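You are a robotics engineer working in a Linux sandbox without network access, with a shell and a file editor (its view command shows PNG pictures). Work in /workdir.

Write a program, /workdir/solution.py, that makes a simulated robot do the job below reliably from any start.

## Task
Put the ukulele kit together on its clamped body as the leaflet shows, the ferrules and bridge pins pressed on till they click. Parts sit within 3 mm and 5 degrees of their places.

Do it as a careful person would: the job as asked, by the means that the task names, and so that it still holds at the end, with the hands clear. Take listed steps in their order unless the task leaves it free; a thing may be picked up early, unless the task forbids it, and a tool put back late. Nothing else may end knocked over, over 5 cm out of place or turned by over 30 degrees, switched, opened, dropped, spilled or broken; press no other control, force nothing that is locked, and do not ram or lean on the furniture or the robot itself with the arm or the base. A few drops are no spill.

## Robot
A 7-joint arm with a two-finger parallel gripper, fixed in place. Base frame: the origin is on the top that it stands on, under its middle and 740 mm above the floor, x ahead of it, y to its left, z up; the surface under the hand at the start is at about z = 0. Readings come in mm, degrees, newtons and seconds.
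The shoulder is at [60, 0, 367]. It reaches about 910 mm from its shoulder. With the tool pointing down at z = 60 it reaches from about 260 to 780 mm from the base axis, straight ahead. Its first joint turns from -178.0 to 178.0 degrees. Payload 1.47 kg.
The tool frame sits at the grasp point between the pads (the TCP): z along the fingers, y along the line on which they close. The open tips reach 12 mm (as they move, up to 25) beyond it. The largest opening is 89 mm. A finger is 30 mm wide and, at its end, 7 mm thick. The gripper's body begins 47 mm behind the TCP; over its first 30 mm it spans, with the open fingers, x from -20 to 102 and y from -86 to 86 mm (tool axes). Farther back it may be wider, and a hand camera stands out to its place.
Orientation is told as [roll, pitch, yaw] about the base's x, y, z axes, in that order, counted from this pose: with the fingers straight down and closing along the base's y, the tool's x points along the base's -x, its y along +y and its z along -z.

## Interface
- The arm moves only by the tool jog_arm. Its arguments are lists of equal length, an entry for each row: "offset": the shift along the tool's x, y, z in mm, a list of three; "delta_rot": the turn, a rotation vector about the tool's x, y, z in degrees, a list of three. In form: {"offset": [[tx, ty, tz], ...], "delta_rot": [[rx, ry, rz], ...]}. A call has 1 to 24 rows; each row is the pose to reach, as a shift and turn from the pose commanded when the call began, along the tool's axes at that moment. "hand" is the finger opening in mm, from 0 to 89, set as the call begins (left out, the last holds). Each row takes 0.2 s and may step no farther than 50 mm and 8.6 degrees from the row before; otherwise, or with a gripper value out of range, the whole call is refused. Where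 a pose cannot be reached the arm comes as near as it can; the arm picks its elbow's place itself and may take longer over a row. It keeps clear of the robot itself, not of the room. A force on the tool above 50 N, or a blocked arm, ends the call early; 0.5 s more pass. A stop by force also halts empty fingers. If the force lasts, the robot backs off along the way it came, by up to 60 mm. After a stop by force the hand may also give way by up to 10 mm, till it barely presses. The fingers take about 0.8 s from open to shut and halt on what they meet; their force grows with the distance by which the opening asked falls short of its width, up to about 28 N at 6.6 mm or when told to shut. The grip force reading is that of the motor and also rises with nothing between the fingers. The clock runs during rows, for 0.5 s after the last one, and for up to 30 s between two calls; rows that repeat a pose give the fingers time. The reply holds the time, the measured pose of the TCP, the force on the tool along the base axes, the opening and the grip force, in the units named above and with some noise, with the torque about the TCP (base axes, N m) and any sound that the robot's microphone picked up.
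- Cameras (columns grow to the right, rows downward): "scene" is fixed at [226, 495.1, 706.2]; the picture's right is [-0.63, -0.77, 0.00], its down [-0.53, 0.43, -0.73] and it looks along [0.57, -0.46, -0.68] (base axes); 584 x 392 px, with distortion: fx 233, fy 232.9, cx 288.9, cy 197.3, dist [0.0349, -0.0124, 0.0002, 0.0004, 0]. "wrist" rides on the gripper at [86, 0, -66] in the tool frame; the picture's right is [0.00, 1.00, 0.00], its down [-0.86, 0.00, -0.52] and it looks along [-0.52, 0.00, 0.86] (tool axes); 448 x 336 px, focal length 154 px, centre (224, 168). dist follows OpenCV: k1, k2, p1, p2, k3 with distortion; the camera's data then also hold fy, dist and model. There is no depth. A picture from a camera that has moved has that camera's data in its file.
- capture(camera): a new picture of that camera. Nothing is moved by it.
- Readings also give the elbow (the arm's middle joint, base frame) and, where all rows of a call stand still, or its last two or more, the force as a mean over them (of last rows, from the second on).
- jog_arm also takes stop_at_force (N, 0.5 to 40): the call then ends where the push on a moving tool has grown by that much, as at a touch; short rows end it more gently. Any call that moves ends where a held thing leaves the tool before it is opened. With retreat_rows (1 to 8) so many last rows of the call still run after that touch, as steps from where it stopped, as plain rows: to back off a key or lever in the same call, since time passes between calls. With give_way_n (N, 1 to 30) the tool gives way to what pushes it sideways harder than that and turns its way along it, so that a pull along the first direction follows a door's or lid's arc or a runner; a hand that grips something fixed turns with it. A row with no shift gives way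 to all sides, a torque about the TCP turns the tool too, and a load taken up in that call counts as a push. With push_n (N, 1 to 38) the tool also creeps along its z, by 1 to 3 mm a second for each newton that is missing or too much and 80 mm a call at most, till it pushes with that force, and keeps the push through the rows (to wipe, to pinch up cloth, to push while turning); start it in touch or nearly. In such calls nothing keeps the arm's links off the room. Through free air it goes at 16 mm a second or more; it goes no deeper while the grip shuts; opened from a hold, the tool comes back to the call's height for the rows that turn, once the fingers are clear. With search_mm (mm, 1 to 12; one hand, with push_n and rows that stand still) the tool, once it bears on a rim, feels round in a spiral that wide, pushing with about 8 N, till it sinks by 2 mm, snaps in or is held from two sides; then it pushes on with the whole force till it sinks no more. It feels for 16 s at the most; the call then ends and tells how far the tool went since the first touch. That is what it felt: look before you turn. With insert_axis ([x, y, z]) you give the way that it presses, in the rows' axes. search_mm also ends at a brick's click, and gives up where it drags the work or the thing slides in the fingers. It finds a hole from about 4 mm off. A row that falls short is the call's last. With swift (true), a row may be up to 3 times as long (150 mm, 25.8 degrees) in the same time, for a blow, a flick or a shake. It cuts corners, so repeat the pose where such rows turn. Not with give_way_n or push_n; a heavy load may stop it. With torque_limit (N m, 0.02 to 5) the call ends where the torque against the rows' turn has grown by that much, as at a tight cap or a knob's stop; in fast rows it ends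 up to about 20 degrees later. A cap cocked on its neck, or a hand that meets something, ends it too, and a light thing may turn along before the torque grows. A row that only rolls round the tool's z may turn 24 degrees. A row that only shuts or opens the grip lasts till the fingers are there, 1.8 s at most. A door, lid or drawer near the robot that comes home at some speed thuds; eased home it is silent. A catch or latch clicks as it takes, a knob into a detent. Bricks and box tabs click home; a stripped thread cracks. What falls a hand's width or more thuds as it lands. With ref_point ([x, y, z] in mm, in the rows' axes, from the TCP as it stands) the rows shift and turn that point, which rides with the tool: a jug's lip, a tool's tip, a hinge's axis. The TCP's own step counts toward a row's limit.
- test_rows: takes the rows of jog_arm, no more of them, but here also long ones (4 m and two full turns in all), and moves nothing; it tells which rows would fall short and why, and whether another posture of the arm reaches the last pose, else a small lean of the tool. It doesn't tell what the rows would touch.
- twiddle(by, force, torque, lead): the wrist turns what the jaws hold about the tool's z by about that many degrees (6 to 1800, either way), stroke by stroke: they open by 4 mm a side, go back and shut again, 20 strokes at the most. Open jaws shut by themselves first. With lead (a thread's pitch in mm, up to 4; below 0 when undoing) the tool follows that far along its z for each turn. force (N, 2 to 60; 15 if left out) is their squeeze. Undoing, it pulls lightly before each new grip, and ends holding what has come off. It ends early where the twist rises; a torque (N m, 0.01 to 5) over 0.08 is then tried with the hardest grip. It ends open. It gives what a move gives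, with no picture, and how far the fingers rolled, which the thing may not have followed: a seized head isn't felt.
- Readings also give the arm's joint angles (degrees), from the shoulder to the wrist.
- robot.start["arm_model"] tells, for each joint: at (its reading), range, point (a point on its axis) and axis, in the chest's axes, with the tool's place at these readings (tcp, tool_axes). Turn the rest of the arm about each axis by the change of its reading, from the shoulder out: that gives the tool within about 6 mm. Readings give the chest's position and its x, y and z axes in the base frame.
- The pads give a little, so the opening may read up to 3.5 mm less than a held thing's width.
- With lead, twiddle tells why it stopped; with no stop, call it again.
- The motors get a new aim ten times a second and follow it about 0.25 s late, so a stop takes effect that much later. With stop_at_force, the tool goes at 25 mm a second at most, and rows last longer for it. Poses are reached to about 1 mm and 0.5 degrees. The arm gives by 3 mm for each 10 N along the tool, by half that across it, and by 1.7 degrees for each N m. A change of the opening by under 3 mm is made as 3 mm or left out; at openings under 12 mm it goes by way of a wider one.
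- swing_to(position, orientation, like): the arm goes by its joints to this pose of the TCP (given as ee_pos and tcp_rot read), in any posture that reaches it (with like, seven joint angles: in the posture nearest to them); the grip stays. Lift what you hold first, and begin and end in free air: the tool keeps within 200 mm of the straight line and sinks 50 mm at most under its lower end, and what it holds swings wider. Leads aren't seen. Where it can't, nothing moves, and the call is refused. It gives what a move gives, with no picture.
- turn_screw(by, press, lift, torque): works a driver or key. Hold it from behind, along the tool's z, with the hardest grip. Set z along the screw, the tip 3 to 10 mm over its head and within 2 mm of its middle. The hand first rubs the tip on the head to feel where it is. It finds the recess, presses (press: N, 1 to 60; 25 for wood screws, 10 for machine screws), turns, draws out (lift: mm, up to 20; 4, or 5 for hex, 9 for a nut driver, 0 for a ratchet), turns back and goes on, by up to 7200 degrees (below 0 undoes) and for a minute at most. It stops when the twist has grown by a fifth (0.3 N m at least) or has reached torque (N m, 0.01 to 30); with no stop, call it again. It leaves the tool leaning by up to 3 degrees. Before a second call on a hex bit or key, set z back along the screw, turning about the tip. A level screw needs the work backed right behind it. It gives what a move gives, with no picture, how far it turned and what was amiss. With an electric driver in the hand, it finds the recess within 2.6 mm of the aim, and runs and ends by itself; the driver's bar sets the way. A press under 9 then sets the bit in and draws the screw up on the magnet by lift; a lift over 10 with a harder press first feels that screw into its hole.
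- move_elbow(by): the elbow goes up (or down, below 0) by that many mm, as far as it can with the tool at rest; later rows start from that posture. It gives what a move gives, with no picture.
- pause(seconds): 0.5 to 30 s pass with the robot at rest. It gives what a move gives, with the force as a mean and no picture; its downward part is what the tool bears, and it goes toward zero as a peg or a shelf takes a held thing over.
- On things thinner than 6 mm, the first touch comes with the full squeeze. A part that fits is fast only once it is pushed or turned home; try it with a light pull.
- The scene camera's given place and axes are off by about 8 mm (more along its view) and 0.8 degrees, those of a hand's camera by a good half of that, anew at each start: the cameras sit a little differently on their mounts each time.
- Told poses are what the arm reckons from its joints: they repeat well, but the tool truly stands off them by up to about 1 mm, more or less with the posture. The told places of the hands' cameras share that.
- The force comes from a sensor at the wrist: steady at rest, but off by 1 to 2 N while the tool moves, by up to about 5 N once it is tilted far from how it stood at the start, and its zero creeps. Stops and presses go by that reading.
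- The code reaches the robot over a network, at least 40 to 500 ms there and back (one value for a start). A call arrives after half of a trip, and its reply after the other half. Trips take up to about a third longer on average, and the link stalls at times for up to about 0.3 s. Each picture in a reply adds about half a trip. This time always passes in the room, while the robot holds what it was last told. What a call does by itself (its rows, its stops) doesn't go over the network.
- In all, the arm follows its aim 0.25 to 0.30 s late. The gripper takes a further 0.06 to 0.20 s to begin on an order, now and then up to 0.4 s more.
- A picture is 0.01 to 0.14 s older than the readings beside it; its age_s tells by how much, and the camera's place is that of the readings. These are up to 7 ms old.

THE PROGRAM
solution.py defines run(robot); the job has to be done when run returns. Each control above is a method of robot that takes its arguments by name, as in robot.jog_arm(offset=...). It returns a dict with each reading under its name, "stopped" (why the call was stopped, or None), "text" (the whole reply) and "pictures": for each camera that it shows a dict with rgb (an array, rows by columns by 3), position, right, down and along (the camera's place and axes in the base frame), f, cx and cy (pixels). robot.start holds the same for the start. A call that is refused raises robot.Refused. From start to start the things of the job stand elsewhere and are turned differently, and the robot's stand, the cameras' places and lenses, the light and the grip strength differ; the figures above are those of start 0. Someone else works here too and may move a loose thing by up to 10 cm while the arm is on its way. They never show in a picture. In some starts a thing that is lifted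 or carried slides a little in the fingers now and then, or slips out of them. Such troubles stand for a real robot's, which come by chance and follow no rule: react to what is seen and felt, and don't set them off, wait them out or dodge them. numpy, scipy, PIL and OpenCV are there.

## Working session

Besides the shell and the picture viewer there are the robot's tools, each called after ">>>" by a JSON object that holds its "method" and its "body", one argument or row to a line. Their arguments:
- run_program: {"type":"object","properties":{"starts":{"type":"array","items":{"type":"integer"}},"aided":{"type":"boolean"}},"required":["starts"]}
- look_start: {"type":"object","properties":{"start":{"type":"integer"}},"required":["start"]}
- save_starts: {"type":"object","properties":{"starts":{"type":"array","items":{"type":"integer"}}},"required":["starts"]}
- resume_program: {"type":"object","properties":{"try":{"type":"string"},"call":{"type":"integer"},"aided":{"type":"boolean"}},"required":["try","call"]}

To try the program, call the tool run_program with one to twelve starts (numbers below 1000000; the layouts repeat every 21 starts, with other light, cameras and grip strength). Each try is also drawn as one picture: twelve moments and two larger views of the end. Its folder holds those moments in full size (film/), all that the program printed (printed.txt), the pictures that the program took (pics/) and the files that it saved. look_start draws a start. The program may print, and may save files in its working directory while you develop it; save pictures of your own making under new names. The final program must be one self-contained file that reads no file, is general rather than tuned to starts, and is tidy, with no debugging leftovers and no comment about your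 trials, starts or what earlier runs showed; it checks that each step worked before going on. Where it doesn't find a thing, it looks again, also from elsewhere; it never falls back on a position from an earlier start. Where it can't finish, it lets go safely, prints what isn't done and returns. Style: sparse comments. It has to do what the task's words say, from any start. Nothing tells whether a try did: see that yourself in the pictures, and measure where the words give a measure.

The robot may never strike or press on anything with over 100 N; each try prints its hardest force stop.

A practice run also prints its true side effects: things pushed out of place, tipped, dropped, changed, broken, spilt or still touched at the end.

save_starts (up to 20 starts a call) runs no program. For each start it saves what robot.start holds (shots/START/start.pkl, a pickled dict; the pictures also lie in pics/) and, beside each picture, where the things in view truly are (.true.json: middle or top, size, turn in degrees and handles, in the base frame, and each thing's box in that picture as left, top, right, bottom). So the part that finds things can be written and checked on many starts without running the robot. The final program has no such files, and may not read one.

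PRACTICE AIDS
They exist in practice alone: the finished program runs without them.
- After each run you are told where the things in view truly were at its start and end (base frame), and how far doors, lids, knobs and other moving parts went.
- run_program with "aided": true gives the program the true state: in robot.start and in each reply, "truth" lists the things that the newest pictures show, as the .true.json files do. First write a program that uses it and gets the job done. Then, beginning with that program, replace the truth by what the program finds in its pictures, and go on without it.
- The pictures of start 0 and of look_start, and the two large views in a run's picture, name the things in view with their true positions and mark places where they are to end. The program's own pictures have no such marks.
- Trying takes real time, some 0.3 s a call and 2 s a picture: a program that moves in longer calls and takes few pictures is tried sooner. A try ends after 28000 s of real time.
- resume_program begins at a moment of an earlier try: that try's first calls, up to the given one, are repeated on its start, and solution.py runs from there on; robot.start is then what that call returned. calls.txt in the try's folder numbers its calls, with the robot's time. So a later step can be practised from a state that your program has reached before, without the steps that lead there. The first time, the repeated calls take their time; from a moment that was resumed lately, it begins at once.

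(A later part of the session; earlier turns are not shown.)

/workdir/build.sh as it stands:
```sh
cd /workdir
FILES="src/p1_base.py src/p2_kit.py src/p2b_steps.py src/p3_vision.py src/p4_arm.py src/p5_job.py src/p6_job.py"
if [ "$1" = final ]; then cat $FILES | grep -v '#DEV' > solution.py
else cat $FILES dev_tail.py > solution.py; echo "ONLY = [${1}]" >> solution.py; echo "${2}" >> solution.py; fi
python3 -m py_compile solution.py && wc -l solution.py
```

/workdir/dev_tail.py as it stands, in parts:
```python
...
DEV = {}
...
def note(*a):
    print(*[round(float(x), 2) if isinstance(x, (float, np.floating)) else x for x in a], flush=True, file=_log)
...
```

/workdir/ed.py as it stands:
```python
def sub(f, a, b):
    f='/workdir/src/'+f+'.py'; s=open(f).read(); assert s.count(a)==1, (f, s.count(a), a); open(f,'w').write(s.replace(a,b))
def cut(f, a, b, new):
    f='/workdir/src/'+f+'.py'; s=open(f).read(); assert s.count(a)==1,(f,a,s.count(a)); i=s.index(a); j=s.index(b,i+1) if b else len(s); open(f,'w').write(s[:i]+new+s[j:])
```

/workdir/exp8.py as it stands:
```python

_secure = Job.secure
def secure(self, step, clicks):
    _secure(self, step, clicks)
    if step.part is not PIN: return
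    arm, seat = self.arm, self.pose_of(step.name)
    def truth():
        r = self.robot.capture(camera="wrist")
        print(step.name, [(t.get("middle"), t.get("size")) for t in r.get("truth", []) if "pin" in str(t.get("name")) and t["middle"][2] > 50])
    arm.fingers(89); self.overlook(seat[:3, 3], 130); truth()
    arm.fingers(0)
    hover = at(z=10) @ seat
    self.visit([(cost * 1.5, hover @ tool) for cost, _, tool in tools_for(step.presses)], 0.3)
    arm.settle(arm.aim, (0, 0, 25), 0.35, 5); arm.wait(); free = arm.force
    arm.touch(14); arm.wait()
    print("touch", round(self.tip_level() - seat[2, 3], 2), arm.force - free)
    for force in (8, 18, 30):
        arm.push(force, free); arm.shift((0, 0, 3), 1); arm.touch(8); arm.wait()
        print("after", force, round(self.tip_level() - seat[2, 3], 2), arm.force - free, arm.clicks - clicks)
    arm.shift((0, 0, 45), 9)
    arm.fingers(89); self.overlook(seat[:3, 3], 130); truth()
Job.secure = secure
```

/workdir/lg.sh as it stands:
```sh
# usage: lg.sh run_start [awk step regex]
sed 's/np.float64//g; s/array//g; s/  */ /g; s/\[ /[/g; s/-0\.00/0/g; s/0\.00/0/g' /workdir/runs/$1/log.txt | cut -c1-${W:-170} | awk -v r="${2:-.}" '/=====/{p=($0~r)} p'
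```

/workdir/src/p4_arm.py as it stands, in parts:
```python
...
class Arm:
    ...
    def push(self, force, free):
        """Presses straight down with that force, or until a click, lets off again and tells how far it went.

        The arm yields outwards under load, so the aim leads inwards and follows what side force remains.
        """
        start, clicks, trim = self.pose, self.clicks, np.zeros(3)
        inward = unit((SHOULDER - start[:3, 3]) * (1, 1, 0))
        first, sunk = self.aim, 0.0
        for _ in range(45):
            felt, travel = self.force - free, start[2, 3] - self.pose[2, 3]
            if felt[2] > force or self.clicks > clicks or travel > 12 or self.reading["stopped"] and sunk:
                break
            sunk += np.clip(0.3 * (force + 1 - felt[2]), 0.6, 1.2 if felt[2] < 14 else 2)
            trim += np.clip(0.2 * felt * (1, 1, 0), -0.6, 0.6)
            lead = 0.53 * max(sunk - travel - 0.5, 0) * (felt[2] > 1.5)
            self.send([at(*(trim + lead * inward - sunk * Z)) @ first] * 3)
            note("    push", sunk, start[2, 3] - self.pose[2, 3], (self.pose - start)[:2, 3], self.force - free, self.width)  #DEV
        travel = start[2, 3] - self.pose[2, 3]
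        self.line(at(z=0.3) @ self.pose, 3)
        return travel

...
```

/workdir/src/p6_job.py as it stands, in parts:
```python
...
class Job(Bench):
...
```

>>> {"method": "run_program", "body": {
  "starts": [100,107],
  "aided": true
}}

```text
start 100: the program crashed; ended at 201 s after 134 calls; force stops 0; side effects: none; picture: runs/036_start100/film.png
truly, at the start (base frame, mm): ukulele neck middle [647.0, -385.0, 31.0], turned -176.0 degrees; fretboard middle [495.0, -94.0, 15.0], turned -177.0 degrees; bridge middle [733.0, -53.0, 5.0], turned -57.0 degrees; carved rosette middle [682.0, -167.0, 6.0], turned 174.0 degrees; bone nut middle [91.0, -433.0, 18.0], turned -66.0 degrees; bone saddle middle [106.0, -468.0, 19.0], turned -66.0 degrees; bridge pin middle [47.0, -286.0, 14.0], turned -156.0 degrees; brass ferrule middle [78.0, -356.0, 18.0], turned -156.0 degrees; bridge pin middle [11.0, -303.0, 14.0], turned -156.0 degrees; brass ferrule middle [42.0, -372.0, 18.0], turned -156.0 degrees; bridge pin middle [62.0, -319.0, 14.0], turned -156.0 degrees; brass ferrule middle [93.0, -389.0, 18.0], turned -156.0 degrees; bridge pin middle [25.0, -336.0, 14.0], turned -156.0 degrees; brass ferrule middle [56.0, -405.0, 18.0], turned -156.0 degrees; fretboard rest middle [497.0, -93.0, 6.0], turned -177.0 degrees; parts holder middle [67.0, -380.0, 8.0], turned -156.0 degrees
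truly, at the end (base frame, mm): ukulele neck middle [647.0, -385.0, 31.0], turned -176.0 degrees; fretboard middle [495.0, -94.0, 15.0], turned -177.0 degrees; bridge middle [241.0, -279.0, 71.0], turned 180.0 degrees; carved rosette middle [682.0, -167.0, 6.0], turned 174.0 degrees; bone nut middle [91.0, -433.0, 18.0], turned -66.0 degrees; bone saddle middle [106.0, -468.0, 19.0], turned -66.0 degrees; bridge pin middle [47.0, -286.0, 14.0], turned -156.0 degrees; brass ferrule middle [78.0, -356.0, 18.0], turned -156.0 degrees; bridge pin middle [11.0, -303.0, 14.0], turned -156.0 degrees; brass ferrule middle [42.0, -372.0, 18.0], turned -156.0 degrees; bridge pin middle [234.0, -300.0, 77.0], turned -120.0 degrees; brass ferrule middle [93.0, -389.0, 18.0], turned -156.0 degrees; bridge pin middle [25.0, -336.0, 14.0], turned -156.0 degrees; brass ferrule middle [56.0, -405.0, 18.0], turned -156.0 degrees; parts holder middle [67.0, -380.0, 8.0], turned -156.0 degrees; fretboard rest middle [497.0, -93.0, 6.0], turned -177.0 degrees
Traceback (most recent call last):
  File "solution.py", line 2118, in run
    job.assemble(steps)
    ~~~~~~~~~~~~^^^^^^^
  File "solution.py", line 2094, in assemble
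    self.fit_part(step)
    ~~~~~~~~~~~~~^^^^^^
  File "solution.py", line 2054, in fit_part
    return self.secure(step, clicks)
           ~~~~~~~~~~~^^^^^^^^^^^^^^
  File "solution.py", line 2199, in secure
    arm.fingers(89); self.overlook(seat[:3, 3], 130); truth()
                                                      ~~~~~^^
  File "solution.py", line 2198, in truth
    print(step.name, [(t.get("middle"), t.get("size")) for t in r.get("truth", []) if "pin" in str(t.get("name")) and t["middle"][2] > 50])
                                                                                                                      ~^^^^^^^^^^
KeyError: 'middle'

start 107: the program crashed; ended at 230 s after 143 calls; force stops 0; side effects: none; picture: runs/036_start107/film.png
truly, at the start (base frame, mm): ukulele neck middle [398.0, 499.0, 31.0], turned -89.0 degrees; fretboard middle [105.0, 344.0, 15.0], turned -72.0 degrees; bridge middle [112.0, 544.0, 5.0], turned 1.0 degrees; carved rosette middle [184.0, 528.0, 6.0], turned -69.0 degrees; bone nut middle [421.0, -79.0, 18.0], turned 14.0 degrees; bone saddle middle [458.0, -70.0, 19.0], turned 14.0 degrees; brass ferrule middle [342.0, -78.0, 18.0], turned -76.0 degrees; bridge pin middle [278.0, -135.0, 14.0], turned -76.0 degrees; brass ferrule middle [352.0, -116.0, 18.0], turned -76.0 degrees; bridge pin middle [303.0, -87.0, 14.0], turned -76.0 degrees; brass ferrule middle [377.0, -69.0, 18.0], turned -76.0 degrees; bridge pin middle [313.0, -126.0, 14.0], turned -76.0 degrees; brass ferrule middle [387.0, -108.0, 18.0], turned -76.0 degrees; parts holder middle [364.0, -93.0, 8.0], turned -76.0 degrees; leaflet middle [585.0, 309.0, 133.0], turned -94.0 degrees; mug middle [620.0, -290.0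, 48.0], turned 0.0 degrees
truly, at the end (base frame, mm): ukulele neck middle [398.0, 499.0, 31.0], turned -89.0 degrees; fretboard middle [105.0, 344.0, 15.0], turned -72.0 degrees; bridge middle [280.0, 41.0, 71.0], turned -90.0 degrees; carved rosette middle [184.0, 528.0, 6.0], turned -69.0 degrees; bridge pin middle [268.0, -96.0, 14.0], turned -76.0 degrees; brass ferrule middle [342.0, -78.0, 18.0], turned -76.0 degrees; bridge pin middle [301.0, 34.0, 76.0], turned -45.0 degrees; parts holder middle [364.0, -93.0, 8.0], turned -76.0 degrees; leaflet middle [585.0, 309.0, 133.0], turned -94.0 degrees
Traceback (most recent call last):
  File "solution.py", line 2118, in run
    job.assemble(steps)
    ~~~~~~~~~~~~^^^^^^^
  File "solution.py", line 2094, in assemble
    self.fit_part(step)
    ~~~~~~~~~~~~~^^^^^^
  File "solution.py", line 2054, in fit_part
    return self.secure(step, clicks)
           ~~~~~~~~~~~^^^^^^^^^^^^^^
  File "solution.py", line 2199, in secure
    arm.fingers(89); self.overlook(seat[:3, 3], 130); truth()
                                                      ~~~~~^^
  File "solution.py", line 2198, in truth
    print(step.name, [(t.get("middle"), t.get("size")) for t in r.get("truth", []) if "pin" in str(t.get("name")) and t["middle"][2] > 50])
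                                                                                                                      ~^^^^^^^^^^
KeyError: 'middle'
```

```bash
cd /workdir && sed -i 's/\[(t.get("middle"), t.get("size")) for t in/[{k: v for k, v in t.items() if k != "box"} for t in/; s/t\["middle"\]/t["centre"]/' exp8.py && sh build.sh '"bridge","bridge pin 1","bridge pin 2"' '' && cat exp8.py >> solution.py
```

```text
2189 solution.py
```

>>> {"method": "run_program", "body": {
  "starts": [100,107],
  "aided": true
}}

```text
start 100: the program ran to its end; ended at 389 s after 289 calls; force stops 0; side effects: none; picture: runs/037_start100/film.png
truly, at the start (base frame, mm): ukulele neck middle [647.0, -385.0, 31.0], turned -176.0 degrees; fretboard middle [495.0, -94.0, 15.0], turned -177.0 degrees; bridge middle [733.0, -53.0, 5.0], turned -57.0 degrees; carved rosette middle [682.0, -167.0, 6.0], turned 174.0 degrees; bone nut middle [91.0, -433.0, 18.0], turned -66.0 degrees; bone saddle middle [106.0, -468.0, 19.0], turned -66.0 degrees; bridge pin middle [47.0, -286.0, 14.0], turned -156.0 degrees; brass ferrule middle [78.0, -356.0, 18.0], turned -156.0 degrees; bridge pin middle [11.0, -303.0, 14.0], turned -156.0 degrees; brass ferrule middle [42.0, -372.0, 18.0], turned -156.0 degrees; bridge pin middle [62.0, -319.0, 14.0], turned -156.0 degrees; brass ferrule middle [93.0, -389.0, 18.0], turned -156.0 degrees; bridge pin middle [25.0, -336.0, 14.0], turned -156.0 degrees; brass ferrule middle [56.0, -405.0, 18.0], turned -156.0 degrees; fretboard rest middle [497.0, -93.0, 6.0], turned -177.0 degrees; parts holder middle [67.0, -380.0, 8.0], turned -156.0 degrees
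truly, at the end (base frame, mm): ukulele neck middle [647.0, -385.0, 31.0], turned -176.0 degrees; fretboard middle [495.0, -94.0, 15.0], turned -177.0 degrees; bridge middle [241.0, -280.0, 71.0], turned -180.0 degrees; carved rosette middle [682.0, -167.0, 6.0], turned 174.0 degrees; bone nut middle [91.0, -433.0, 18.0], turned -66.0 degrees; bone saddle middle [107.0, -468.0, 19.0], turned -66.0 degrees; bridge pin middle [47.0, -287.0, 14.0], turned -156.0 degrees; brass ferrule middle [78.0, -356.0, 18.0], turned -156.0 degrees; bridge pin middle [11.0, -303.0, 14.0], turned -156.0 degrees; brass ferrule middle [42.0, -372.0, 18.0], turned -156.0 degrees; brass ferrule middle [93.0, -389.0, 18.0], turned -156.0 degrees; brass ferrule middle [57.0, -405.0, 18.0], turned -156.0 degrees; parts holder middle [67.0, -381.0, 8.0], turned -156.0 degrees; fretboard rest middle [497.0, -93.0, 6.0], turned -177.0 degrees
bridge pin 1 [{'name': 'bridge pin', 'centre': [234.0, -301.0, 76.0], 'size': [8.0, 8.0, 19.0], 'yaw': -120.0, 'tilt': 1, 'foot_top_z': [67.0, 86.0]}]
touch 0.59 [-0.20  0.20  0.20]
after 8 -0.14 [-0.30  0.20  0.40] 1
after 18 -0.57 [-0.40  0.20  0.10] 1
after 30 -0.93 [-0.10  0.10  0.20] 1
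bridge pin 1 [{'name': 'bridge pin', 'centre': [234.0, -301.0, 75.0], 'size': [8.0, 8.0, 19.0], 'yaw': -120.0, 'tilt': 0, 'foot_top_z': [66.0, 85.0]}]
bridge pin 2 [{'name': 'bridge pin', 'centre': [234.0, -301.0, 75.0], 'size': [8.0, 8.0, 19.0], 'yaw': -121.0, 'tilt': 0, 'foot_top_z': [66.0, 85.0]}, {'name': 'bridge pin', 'centre': [234.0, -287.0, 76.0], 'size': [8.0, 8.0, 19.0], 'yaw': -120.0, 'tilt': 1, 'foot_top_z': [67.0, 86.0]}]
touch 0.41 [ 0.10 -0.20  0.00]
after 8 -0.4 [-0.20  0.10  0.70] 1
after 18 -0.7 [-0.20  0.30  0.20] 1
after 30 -1.01 [ 0.20  0.00 -0.10] 1
bridge pin 2 [{'name': 'bridge pin', 'centre': [234.0, -301.0, 75.0], 'size': [8.0, 8.0, 19.0], 'yaw': -120.0, 'tilt': 0, 'foot_top_z': [66.0, 85.0]}, {'name': 'bridge pin', 'centre': [234.0, -287.0, 75.0], 'size': [8.0, 8.0, 19.0], 'yaw': -120.0, 'tilt': 0, 'foot_top_z': [66.0, 85.0]}]
Not done: neck, ferrule 1, ferrule 2, ferrule 3, ferrule 4, fretboard, nut, rosette, bridge pin 3, bridge pin 4, saddle.

start 107: the program ran to its end; ended at 452 s after 307 calls; force stops 0; side effects: none; picture: runs/037_start107/film.png
truly, at the start (base frame, mm): ukulele neck middle [398.0, 499.0, 31.0], turned -89.0 degrees; fretboard middle [105.0, 344.0, 15.0], turned -72.0 degrees; bridge middle [112.0, 544.0, 5.0], turned 1.0 degrees; carved rosette middle [184.0, 528.0, 6.0], turned -69.0 degrees; bone nut middle [421.0, -79.0, 18.0], turned 14.0 degrees; bone saddle middle [458.0, -70.0, 19.0], turned 14.0 degrees; brass ferrule middle [342.0, -78.0, 18.0], turned -76.0 degrees; bridge pin middle [278.0, -135.0, 14.0], turned -76.0 degrees; brass ferrule middle [352.0, -116.0, 18.0], turned -76.0 degrees; bridge pin middle [303.0, -87.0, 14.0], turned -76.0 degrees; brass ferrule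 middle [377.0, -69.0, 18.0], turned -76.0 degrees; bridge pin middle [313.0, -126.0, 14.0], turned -76.0 degrees; brass ferrule middle [387.0, -108.0, 18.0], turned -76.0 degrees; parts holder middle [364.0, -93.0, 8.0], turned -76.0 degrees; leaflet middle [585.0, 309.0, 133.0], turned -94.0 degrees; mug middle [620.0, -290.0, 48.0], turned 0.0 degrees
truly, at the end (base frame, mm): ukulele neck middle [398.0, 499.0, 31.0], turned -89.0 degrees; fretboard middle [105.0, 344.0, 15.0], turned -72.0 degrees; bridge middle [280.0, 41.0, 71.0], turned -90.0 degrees; carved rosette middle [184.0, 528.0, 6.0], turned -69.0 degrees; bone nut middle [421.0, -79.0, 18.0], turned 14.0 degrees; bone saddle middle [458.0, -70.0, 19.0], turned 14.0 degrees; brass ferrule middle [342.0, -78.0, 18.0], turned -76.0 degrees; bridge pin middle [278.0, -135.0, 14.0], turned -76.0 degrees; brass ferrule middle [352.0, -116.0, 18.0], turned -76.0 degrees; brass ferrule middle [377.0, -69.0, 18.0], turned -76.0 degrees; brass ferrule middle [387.0, -108.0, 18.0], turned -76.0 degrees; parts holder middle [364.0, -93.0, 8.0], turned -76.0 degrees; leaflet middle [585.0, 309.0, 133.0], turned -94.0 degrees
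bridge pin 1 [{'name': 'bridge pin', 'centre': [301.0, 34.0, 76.0], 'size': [8.0, 8.0, 19.0], 'yaw': -45.0, 'tilt': 0, 'foot_top_z': [67.0, 85.0]}]
touch 0.1 [0.00 0.10 0.40]
after 8 -0.2 [0.00 0.00 0.40] 1
after 18 -0.52 [0.50 0.20 0.60] 1
after 30 -1.0 [ 0.40 -0.20  0.10] 1
bridge pin 1 [{'name': 'bridge pin', 'centre': [301.0, 34.0, 75.0], 'size': [8.0, 8.0, 19.0], 'yaw': -45.0, 'tilt': 0, 'foot_top_z': [66.0, 85.0]}]
bridge pin 2 [{'name': 'bridge pin', 'centre': [301.0, 34.0, 75.0], 'size': [8.0, 8.0, 19.0], 'yaw': -45.0, 'tilt': 0, 'foot_top_z': [66.0, 85.0]}, {'name': 'bridge pin', 'centre': [287.0, 34.0, 77.0], 'size': [8.0, 8.0, 19.0], 'yaw': -30.0, 'tilt': 0, 'foot_top_z': [68.0, 86.0]}]
touch 0.89 [-0.10  0.10  0.30]
after 8 -0.54 [ 0.10 -0.30  0.10] 1
after 18 -0.82 [ 0.20  0.10 -0.60] 1
after 30 -1.15 [ 0.20 -0.30 -0.40] 1
bridge pin 2 [{'name': 'bridge pin', 'centre': [301.0, 34.0, 75.0], 'size': [8.0, 8.0, 19.0], 'yaw': -45.0, 'tilt': 0, 'foot_top_z': [66.0, 85.0]}, {'name': 'bridge pin', 'centre': [287.0, 34.0, 75.0], 'size': [8.0, 8.0, 19.0], 'yaw': -30.0, 'tilt': 1, 'foot_top_z': [66.0, 85.0]}]
Not done: neck, ferrule 1, ferrule 2, ferrule 3, ferrule 4, fretboard, nut, rosette, bridge pin 3, bridge pin 4, saddle.
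```

```bash
cd /workdir && cat > e1.py <<'E'
from ed import *
sub('p4_arm', '''Presses straight down with that force, or until a click, lets off again and tells how far it went.''', '''Presses straight down with that force, or with 12 N after a click, lets off and tells how far it went.''')
sub('p4_arm', '''            if felt[2] > force or self.clicks > clicks or travel > 12 or self.reading["stopped"] and sunk:
''', '''            force = 12 if self.clicks > clicks else force
            if felt[2] > force or travel > 12 or self.reading["stopped"] and sunk:
''')
E
python3 e1.py; W=150 sh lg.sh 035_start106 '= ferrule 4' | grep -v push | head -120
```

```text
===== ferrule 4 518.9
choose 0.02 (0, 0, 6.8, 120, 13.2, 0, 0, None) 195 [-79.00 379.00 41.00 156.00 0 0] [16.00 456.00 87.00 149.00 0 0] 
 straighten 0 [-24.00 -2.00 -36.00 156.00 -3.00 25.00 36.00] [-44.00 -2.00 -15.00 156.00 -1.00 25.00 35.00]
source 1.0 0.66 331 [0.26 -0.11 0.03 0 0 -0.01] [139.58 -346.47 13.51]
item 0.36 88 0.07 [0.08 -0.13 0.01 0 0 0]
TROUBLE the ferrule 4 is not in the holder
sightings [132.09 -372.32 0] [[146.0, -330.0, 18.0], [228.0, -242.0, 13.0], [248.0, -246.0, 13.0], [272.0, -242.0, 13.0]]
make out [146.91 -328.50 17.51] 0.72 (True, False, ([146.91, -328.50, 22.51]), 24) []
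choose 0.01 (0, 0, 6.8, 90, 13.2, 0, 0, None) 105 [-75.00 340 41.00 114.00 0 0] [16.00 456.00 87.00 119.00 0 0] 
source 0.68 0.95 87 [0.22 -0.31 0 0 0 48.51] [147.01 -328.13 22.51]
at [0.31 -0.22 0.24 0.10 0.10 0.37] [0.20 0.10 -0.50]
closed 13.3 27.7 [0.10 0.10 0]
 !! 608.6 ['heard: thud'] stopped in row 9: the held thing left the tool; the commanded pose is 0.0 [343.7, -239.6, 121.1]
TROUBLE it slipped out of the fingers
leaflet 0.98 162 [-212.87 224.24 -64.85 0.12 0.09 1.82]
sightings [343.54 -239.57 0] [[300.0, -330.0, 4.0], [360.0, -134.0, 13.0], [302.0, -216.0, 13.0], [308.0, -208.0, 13.0], [330.0, -180.0, 13.0]]
 straighten 0 [-100 24.00 37.00 142.00 44.00 23.00 52.00] [-103.00 25.00 39.00 142.00 42.00 22.00 54.00]
make out [298.90 -330.24 4.00] 0.57 (False, False, ([298.90, -330.24, 12.49]), 61) []
 straighten 40 [-83.00 3.00 59.00 150 -13.00 43.00 -13.00] [-22.00 2.00 -1.00 150 -8.00 42.00 -16.00]
make out [363.54 -127.57 13.30] 0 None []
make out [353.36 -133.95 13.30] 0.25 (False, False, ([353.36, -133.95, 21.80]), 20) []
make out [345.54 -145.57 44.60] 0 None []
make out [304.67 -206.77 13.30] 0.12 (False, False, ([304.67, -206.77, 21.80]), -178) []
make out [291.99 -227.12 13.30] 0.24 (False, False, ([291.99, -227.12, 21.80]), -83) []
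sightings [343.54 -239.57 0] [[354.0, -134.0, 13.0], [322.0, -170.0, 13.0], [314.0, -190.0, 13.0], [314.0, -200.0, 13.0], [308.0, -210.0, 13.0]]
make out [309.54 -201.57 13.30] 0 None []
make out [319.54 -195.57 13.30] 0 None []
make out [309.54 -193.57 13.30] 0 None []
 straighten 0 [-52.00 3.00 -47.00 152.00 50 43.00 39.00] [-72.00 2.00 -27.00 152.00 49.00 42.00 39.00]
sightings [147.01 -328.13 0] []
sightings [147.01 -328.13 0] [[209.0, -238.0, 13.0], [365.0, -120.0, 13.0], [339.0, -142.0, 45.0]]
make out [225.01 -244.13 13.30] 0 None []
make out [367.63 -124.41 13.30] 0.19 (False, False, ([367.63, -124.41, 21.80]), -35) []
make out [381.01 -98.13 13.30] 0 None []
 straighten 20 [-36.00 -15.00 17.00 177.00 -20 10 61.00] [-36.00 -15.00 17.00 177.00 -20 9.00 61.00]
make out [325.01 -162.13 44.60] 0 None []
make out [351.01 -144.13 13.30] 0 None []
make out [345.01 -146.13 44.60] 0 None []
choose 2.83 (0, 0, 11.8, 180, 13.2, -3, 0, (-16, 34)) 0 [-55.00 409.00 29.00 116.00 0 -16.00] True 
 unwind [-28.4, -14.7, -2.1, 123.5, -0.7, 71.5, 0.6] [403.90 -205.40 379.70]
source 0.55 0.65 56 [0.73 0.43 0 0 0 -8.56] [298.88 -329.39 12.50]
at [-0.23 0.16 -0.06 0.10 0.10 0.34] [-0.10 0.60 -0.30]
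floor -0.24 [-0.20 0.10 -0.10]
closed 12.9 28.1 [-0.10 0.20 -0.40]
put down [-10 461.00 30 100 0 34.00] [514.54 -87.83 15.88]
make out [513.52 -86.82 4.00] 0.68 (True, False, ([513.52, -86.82, 9.00]), -26) []
 straighten 0 [-66.00 20 44.00 135.00 -3.00 29.00 -81.00] [-37.00 15.00 16.00 134.00 16.00 30 -96.00]
sightings [514.54 -87.83 0] [[515.0, -86.0, 4.0], [339.0, -136.0, 70.0], [381.0, -68.0, 13.0], [389.0, -82.0, 13.0], [387.0, -96.0, 13.0]]
make out [353.75 -131.77 13.30] 0.24 (True, False, ([353.75, -131.77, 18.29]), 14) []
make out [340.54 -145.83 44.60] 0 None []
make out [344.54 -133.83 13.30] 0 None []
make out [382.77 -78.65 13.30] 0.18 (False, False, ([382.77, -78.65, 21.79]), 166) []
make out [384.54 -85.83 13.30] 0 None []
make out [382.54 -73.83 13.30] 0 None []
 straighten 20 [-72.00 20 41.00 143.00 -8.00 30 -124.00] [-39.00 15.00 11.00 143.00 13.00 30 -140]
make out [370.54 -119.83 13.30] 0 None []
make out [384.54 -83.83 13.30] 0 None []
choose 0.0 (0, 0, 6.8, 120, 13.2, 0, 0, None) 225 [-11.00 462.00 28.00 150 0 0] [16.00 456.00 87.00 149.00 0 0] 
source 0.83 0.15 86 [0.18 -0.59 0.01 0 0 4.81] [513.16 -86.32 9.01]
at [0.22 0.04 0.64 0 0.10 -0.06] [-0.30 0 0.10]
closed 12.9 27.7 [-0.20 -0.20 -0.10]
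in hand 0.93 30 [-0.33 0.06 0 0.01 0.16 -0.01]
in hand 0.83 30 [-1.41 -0.01 0 0 0.13 0]
 strayed
socket 0.84 217 [0.06 0.11 0.17] [1.52 -0.38 0.90 0 -0.05 0.08]
gauge -1.85 [-0.50 0.10 0]
settled [0.25 -0.43] [0.32 -0.41 -0.60 0.06 -0.13 0.20]
down [-0.18 -0.23 11.70 0.16 0.28 0.30] [-2.40 0.28 -0.40]
 !! 1182.8 ['heard: snap'] 6.1 [497.2, 126.8, 92.3]
press 30 6.1 -1.66
head 0.86 150 [1.68 -1.79 0.55 -0.01 -0.04 0.40] []
head 0.85 150 [1.50 -0.39 0.84 0.01 -0.01 -0.02] []
```

```bash
cd /workdir && for f in runs/035_start*/log.txt; do awk -v f=$f '/=====/{s=$0} /^in hand/{p=$0} /strayed/{print f, s, p; getline; print "     ", $0; getline; print "     ", $0}' $f; done | sed 's/  */ /g' | cut -c1-170; cat t10.py | head -30; python3 t10.py 035 | tail -40
```

```text
runs/035_start103/log.txt ===== saddle 1237.0 in hand 0.83 75 [ 1.03 -0.26 0.00 0.05 -1.51 0.51]
 socket 0.95 239 [0.14 0.08 0.17] [-0.56 0.66 0.23 -0.02 0.00 -0.30]
 gauge 0.08 [ 0.60 -0.40 0.10]
runs/035_start106/log.txt ===== ferrule 4 518.9 in hand 0.83 30 [-1.41 -0.01 -0.00 0.00 0.13 -0.00]
 socket 0.84 217 [0.06 0.11 0.17] [ 1.52 -0.38 0.90 -0.00 -0.05 0.08]
 gauge -1.85 [-0.50 0.10 0.00]
runs/035_start107/log.txt ===== ferrule 3 442.6 in hand 0.68 31 [-0.38 -0.09 0.00 0.00 -0.11 -0.00]
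 in hand 0.68 31 [-0.22 -0.11 0.00 0.01 -0.04 -0.01]
 socket 0.86 226 [0.07 0.12 0.18] [ 0.03 0.68 0.12 0.01 -0.03 -0.13]
runs/035_start110/log.txt ===== ferrule 2 259.3 in hand 0.44 36 [ 0.99 0.40 0.00 -0.01 -0.06 0.01]
 socket 0.78 144 [0.21 0.20 0.25] [-0.91 0.69 1.03 -0.01 0.01 -0.38]
 gauge -1.24 [ 0.60 -0.50 0.50]
runs/035_start99/log.txt ===== ferrule 3 433.5 in hand 0.63 30 [-0.74 0.05 0.00 -0.01 -0.02 0.01]
 settled [1.39 0.80] [ 1.71 0.44 0.60 0.41 -0.05 -0.11]
 down [-0.37 0.12 14.60 -0.05 0.14 -0.12] [-0.07 -0.35 0.30]
runs/035_start99/log.txt ===== ferrule 3 433.5 in hand 0.67 30 [-0.70 0.03 0.00 -0.01 -0.03 0.01]
 settled [-0.52 -0.30] [-0.18 -0.59 -0.50 -0.14 0.09 -0.11]
 down [ 0.34 0.21 9.90 0.32 -0.10 -0.11] [ 0.07 0.07 -0.00]
import re,glob,sys,numpy as np
np.set_printoptions(suppress=True,precision=2,linewidth=200)
def nums(s): return [float(x) for x in re.findall(r'-?\d+\.?\d*',s.replace('float64',''))]
for f in sorted(glob.glob('runs/0[2-9][0-9]_start*/log.txt')):
    if f[5:8]<sys.argv[1]: continue
    L=open(f).read().split('=====')
    for sec in L:
        if not sec.startswith(' neck'): continue
        tries=[];ch=None;so=None
        for l in sec.split('\n'):
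            if l.startswith('choose'): ch=nums(l)[-6:]
            if l.startswith('socket'): so=nums(l)
            if l.startswith('settled'): tries.append([nums(l)[:8],[]])
            if l.startswith('down') and tries: tries[-1][1].append(nums(l))
        if not tries: continue
        n=int(f.split('start')[1].split('/')[0])
        last=tries[-1]
        first=tries[0]
        print(f[5:8],n,'L%d'%(n%21),'tries',len(tries),'pol',np.array(ch)[[0,1,3]],'n',so[1],'set',np.array(first[0][2:4]),np.array(first[0][7]),'d1',np.array(first[1][0])[[0,1,2,4]],'end',np.array(last[1][-1])[[0,1,2,5]], last[0][:2])
035 100 L16 tries 1 pol [-31. 543.  31.] n 75.0 set [0.18 0.51] 0.06 d1 [-0.14 -0.05 34.62 -0.23] end [-0.8  -0.11  0.59 -0.16] [-0.5, 0.0]
035 101 L17 tries 1 pol [ -7. 300.  52.] n 74.0 set [-0.69  0.14] 0.04 d1 [ 0.26  0.17 34.54  0.1 ] end [ 0.18  0.23  0.15 -0.06] [-0.5, -0.0]
035 102 L18 tries 1 pol [  5. 370.  40.] n 69.0 set [-0.13 -0.13] -0.09 d1 [-0.28  0.07 34.58 -0.26] end [ 0.08 -0.05  0.19  0.09] [-0.5, 0.0]
035 103 L19 tries 1 pol [ 46. 315.  44.] n 73.0 set [-0.69  0.06] 0.09 d1 [ 0.38 -0.13 34.44  0.09] end [-0.03  0.08  0.44 -0.06] [-0.5, 0.0]
035 105 L0 tries 1 pol [  5. 369.  40.] n 84.0 set [-0.58  0.17] -0.09 d1 [ 0.15 -0.05 34.4  -0.04] end [0.12 0.31 0.31 0.01] [-0.5, -0.0]
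035 106 L1 tries 1 pol [  5. 370.  40.] n 70.0 set [-0.7   0.08] -0.15 d1 [ 0.47  0.09 36.12 -0.89] end [ 0.23 -0.1   0.68 -0.  ] [-0.5, 0.0]
035 107 L2 tries 1 pol [ 56. 394.  34.] n 58.0 set [-0.47  0.15] -0.11 d1 [-0.5  -0.07 34.8  -0.22] end [-0.34 -0.03  0.31 -0.06] [-0.5, -0.0]
035 108 L3 tries 1 pol [ 46. 315.  44.] n 64.0 set [-0.4  -0.08] -0.11 d1 [ 0.49 -0.34 35.41 -0.41] end [0.1  0.32 0.43 0.03] [-0.5, 0.0]
035 109 L4 tries 1 pol [ 56. 394.  34.] n 46.0 set [-0.37  0.15] 0.16 d1 [-0.19 -0.43 36.34 -1.06] end [-0.83  0.18  0.41 -0.13] [-0.5, 0.0]
035 110 L5 tries 1 pol [-31. 548.  31.] n 49.0 set [-0.7   0.13] -0.2 d1 [ 0.29 -0.1  34.83 -0.62] end [-0.4   0.3   0.53 -0.06] [-0.5, 0.0]
035 111 L6 tries 1 pol [ 56. 396.  34.] n 48.0 set [-0.59  0.12] -0.01 d1 [ 0.29 -0.29 35.16 -0.04] end [-0.27  0.17  0.03  0.03] [-0.5, 0.0]
035 99 L15 tries 1 pol [  5. 370.  40.] n 77.0 set [-0.68  0.02] -0.21 d1 [ 0.53  0.01 35.08 -0.09] end [ 0.16  0.07  0.37 -0.1 ] [-0.5, 0.0]
```

```bash
cd /workdir && cat > t16.py <<'E'
import re,glob,sys,collections
for run in sys.argv[1:]:
    st=collections.defaultdict(list)
    for f in sorted(glob.glob(f'runs/{run}_start*/log.txt')):
        for sec in open(f).read().split('=====')[1:]:
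            name=re.sub(r' \d$','',sec.split('\n')[0].rsplit(' ',1)[0]).strip()
            st[name].append(sec.count('\nsettled'))
    for k,v in st.items(): print(run,k,dict(sorted(collections.Counter(v).items())))
E
python3 t16.py 035; grep -h '!!' runs/035_start*/log.txt | grep -v "snap" | cut -c1-170; grep -h "^press" runs/035_start*/log.txt | awk '{print $2}' | sort | uniq -c
```

```text
035 room {0: 12}
035 neck {1: 12}
035 ferrule {1: 46, 3: 2}
035 fretboard {1: 12}
035 nut {1: 12}
035 rosette {1: 12}
035 bridge {1: 12}
035 bridge pin {1: 48}
035 saddle {1: 12}
035 check {0: 12}
  !! short (np.float64(3.0758947763292745), np.float64(0.3089780213943539)) [-7.1, 39.4, -24.8, 111.1, 30.8, 33.9, 127.6] [-1.90  1.80  4.60]
  !! short (np.float64(3.493736736997412), np.float64(0.34709126133980656)) [-5.5, 26.9, -30.3, 129.7, 28.0, 29.4, 122.1] [-0.10 -0.10 -0.20]
  !! short (np.float64(3.1447974017602505), np.float64(0.42431770860877)) [-93.4, 22.4, 2.2, 142.3, -3.0, 15.0, 7.8] [ 0.20 -0.30  0.30]
  !! short (np.float64(3.674020461161004), np.float64(0.47818818563152327)) [-66.6, 11.3, -17.2, 160.4, 20.4, 8.9, -35.1] [ 0.50 -0.40 -0.10]
  !! short (np.float64(3.087458255773641), np.float64(0.45467190628917614)) [-40.3, -15.1, -24.5, 122.8, -6.3, 71.4, 88.4] [ 0.50 -0.10 -0.10]
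  !! short (np.float64(3.6387417857135698), np.float64(0.3928288751882827)) [-63.0, 24.3, -25.9, 141.1, 32.0, 20.0, -151.7] [ 0.10 -0.30  0.20]
  !! 895.5 [] stopped in row 6: the held thing left the tool; the commanded pose is  0.0 [443.3, 266.7, 41.3]
  !! short (np.float64(37.85658852753565), np.float64(0.4987910860344842)) [-82.3, -36.1, 46.4, 172.4, 39.9, 41.7, -28.2] [0.60 0.00 0.40]
  !! short (np.float64(56.496974894376145), np.float64(0.08357341550222071)) [-77.4, -45.7, 40.6, 174.5, 37.3, 49.9, -27.4] [1.20 0.10 0.30]
  !! short (np.float64(3.547132476908301), np.float64(0.19977833112294602)) [-23.0, 15.0, -33.4, 157.2, 40.0, 13.1, -132.0] [ 0.20 -0.10  0.00]
  !! short (np.float64(3.5823479602859845), np.float64(0.2549829918324503)) [-25.2, 17.4, -23.9, 154.5, 36.9, 11.7, 88.3] [ 0.00  0.10 -0.40]
  !! short (np.float64(58.32914261537072), np.float64(0.28430220043826626)) [-77.9, -45.9, 41.0, 174.1, 37.2, 50.6, -26.9] [-0.30  0.30 -0.30]
  !! 608.6 ['heard: thud'] stopped in row 9: the held thing left the tool; the commanded pose is  0.0 [343.7, -239.6, 121.1]
  !! short (np.float64(30.36266907134512), np.float64(0.22359489185136544)) [-83.6, -34.6, 47.2, 172.2, 37.1, 43.8, -27.4] [ 0.30  0.20 -0.60]
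  !! 320.3 [] stopped in row 19: the held thing left the tool; the commanded pose is 0.0 [377.6, 355.1, 121.2]
  !! 690.7 [] stopped in row 5: the held thing left the tool; the commanded pose is  0.0 [189.0, 348.6, 113.4]
  !! short (np.float64(3.1999984494069955), np.float64(0.3268709251600305)) [-14.7, 33.0, -30.8, 128.0, 37.2, 28.0, -155.3] [-0.30 -0.20  0.00]
  !! short (np.float64(3.280451045158356), np.float64(0.38363863020839795)) [-2.5, 4.4, -13.3, 173.4, 21.6, 2.7, -10.4] [-0.60  0.40  0.30]
  !! short (np.float64(3.26842998937428), np.float64(0.44494934732965663)) [-5.4, 17.9, -12.6, 152.9, 23.0, 10.5, -12.7] [-0.10  0.30  0.20]
  !! short (np.float64(3.146450527856803), np.float64(0.4262500215378305)) [-2.4, 22.7, -13.4, 146.3, 22.9, 12.3, 50.2] [0.20 0.60 0.90]
  !! short (np.float64(3.4973983720399167), np.float64(0.36341442915249395)) [-64.3, 20.7, -16.0, 145.0, 21.0, 16.2, -122.5] [0.40 0.30 0.00]
  !! short (np.float64(38.257516290001426), np.float64(0.3590134952319929)) [-82.1, -36.2, 46.3, 172.5, 39.8, 41.7, -29.2] [0.50 0.10 0.10]
  !! short (np.float64(17.307904134834878), np.float64(0.2862372330746406)) [-83.5, -28.8, 47.2, 172.4, 35.2, 38.2, -26.2] [0.50 0.30 0.50]
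     48 30
     72 6
```

```bash
cd /workdir && cat >> dev_tail.py <<'E'
_fit = Job.fit_part
def _f(self, step):
    if not DEV.get("go on"): return _fit(self, step)
    if step.base not in self.where or step.base in DEV.setdefault("failed", []):
        DEV["failed"].append(step.name); return
    try: _fit(self, step)
    except Trouble as t:
        print("FAILED", step.name, t); note("FAILED", step.name, t); DEV["failed"].append(step.name)
Job.fit_part = _f
E
sh build.sh '"neck","fretboard","nut","rosette","bridge","bridge pin 1","bridge pin 2","saddle"' 'DROPS.update({k:"carry" for k in ONLY[1:]}); ATTEMPTS=5; DEV["short"]=1; DEV["go on"]=1'
```

```text
2199 solution.py
```

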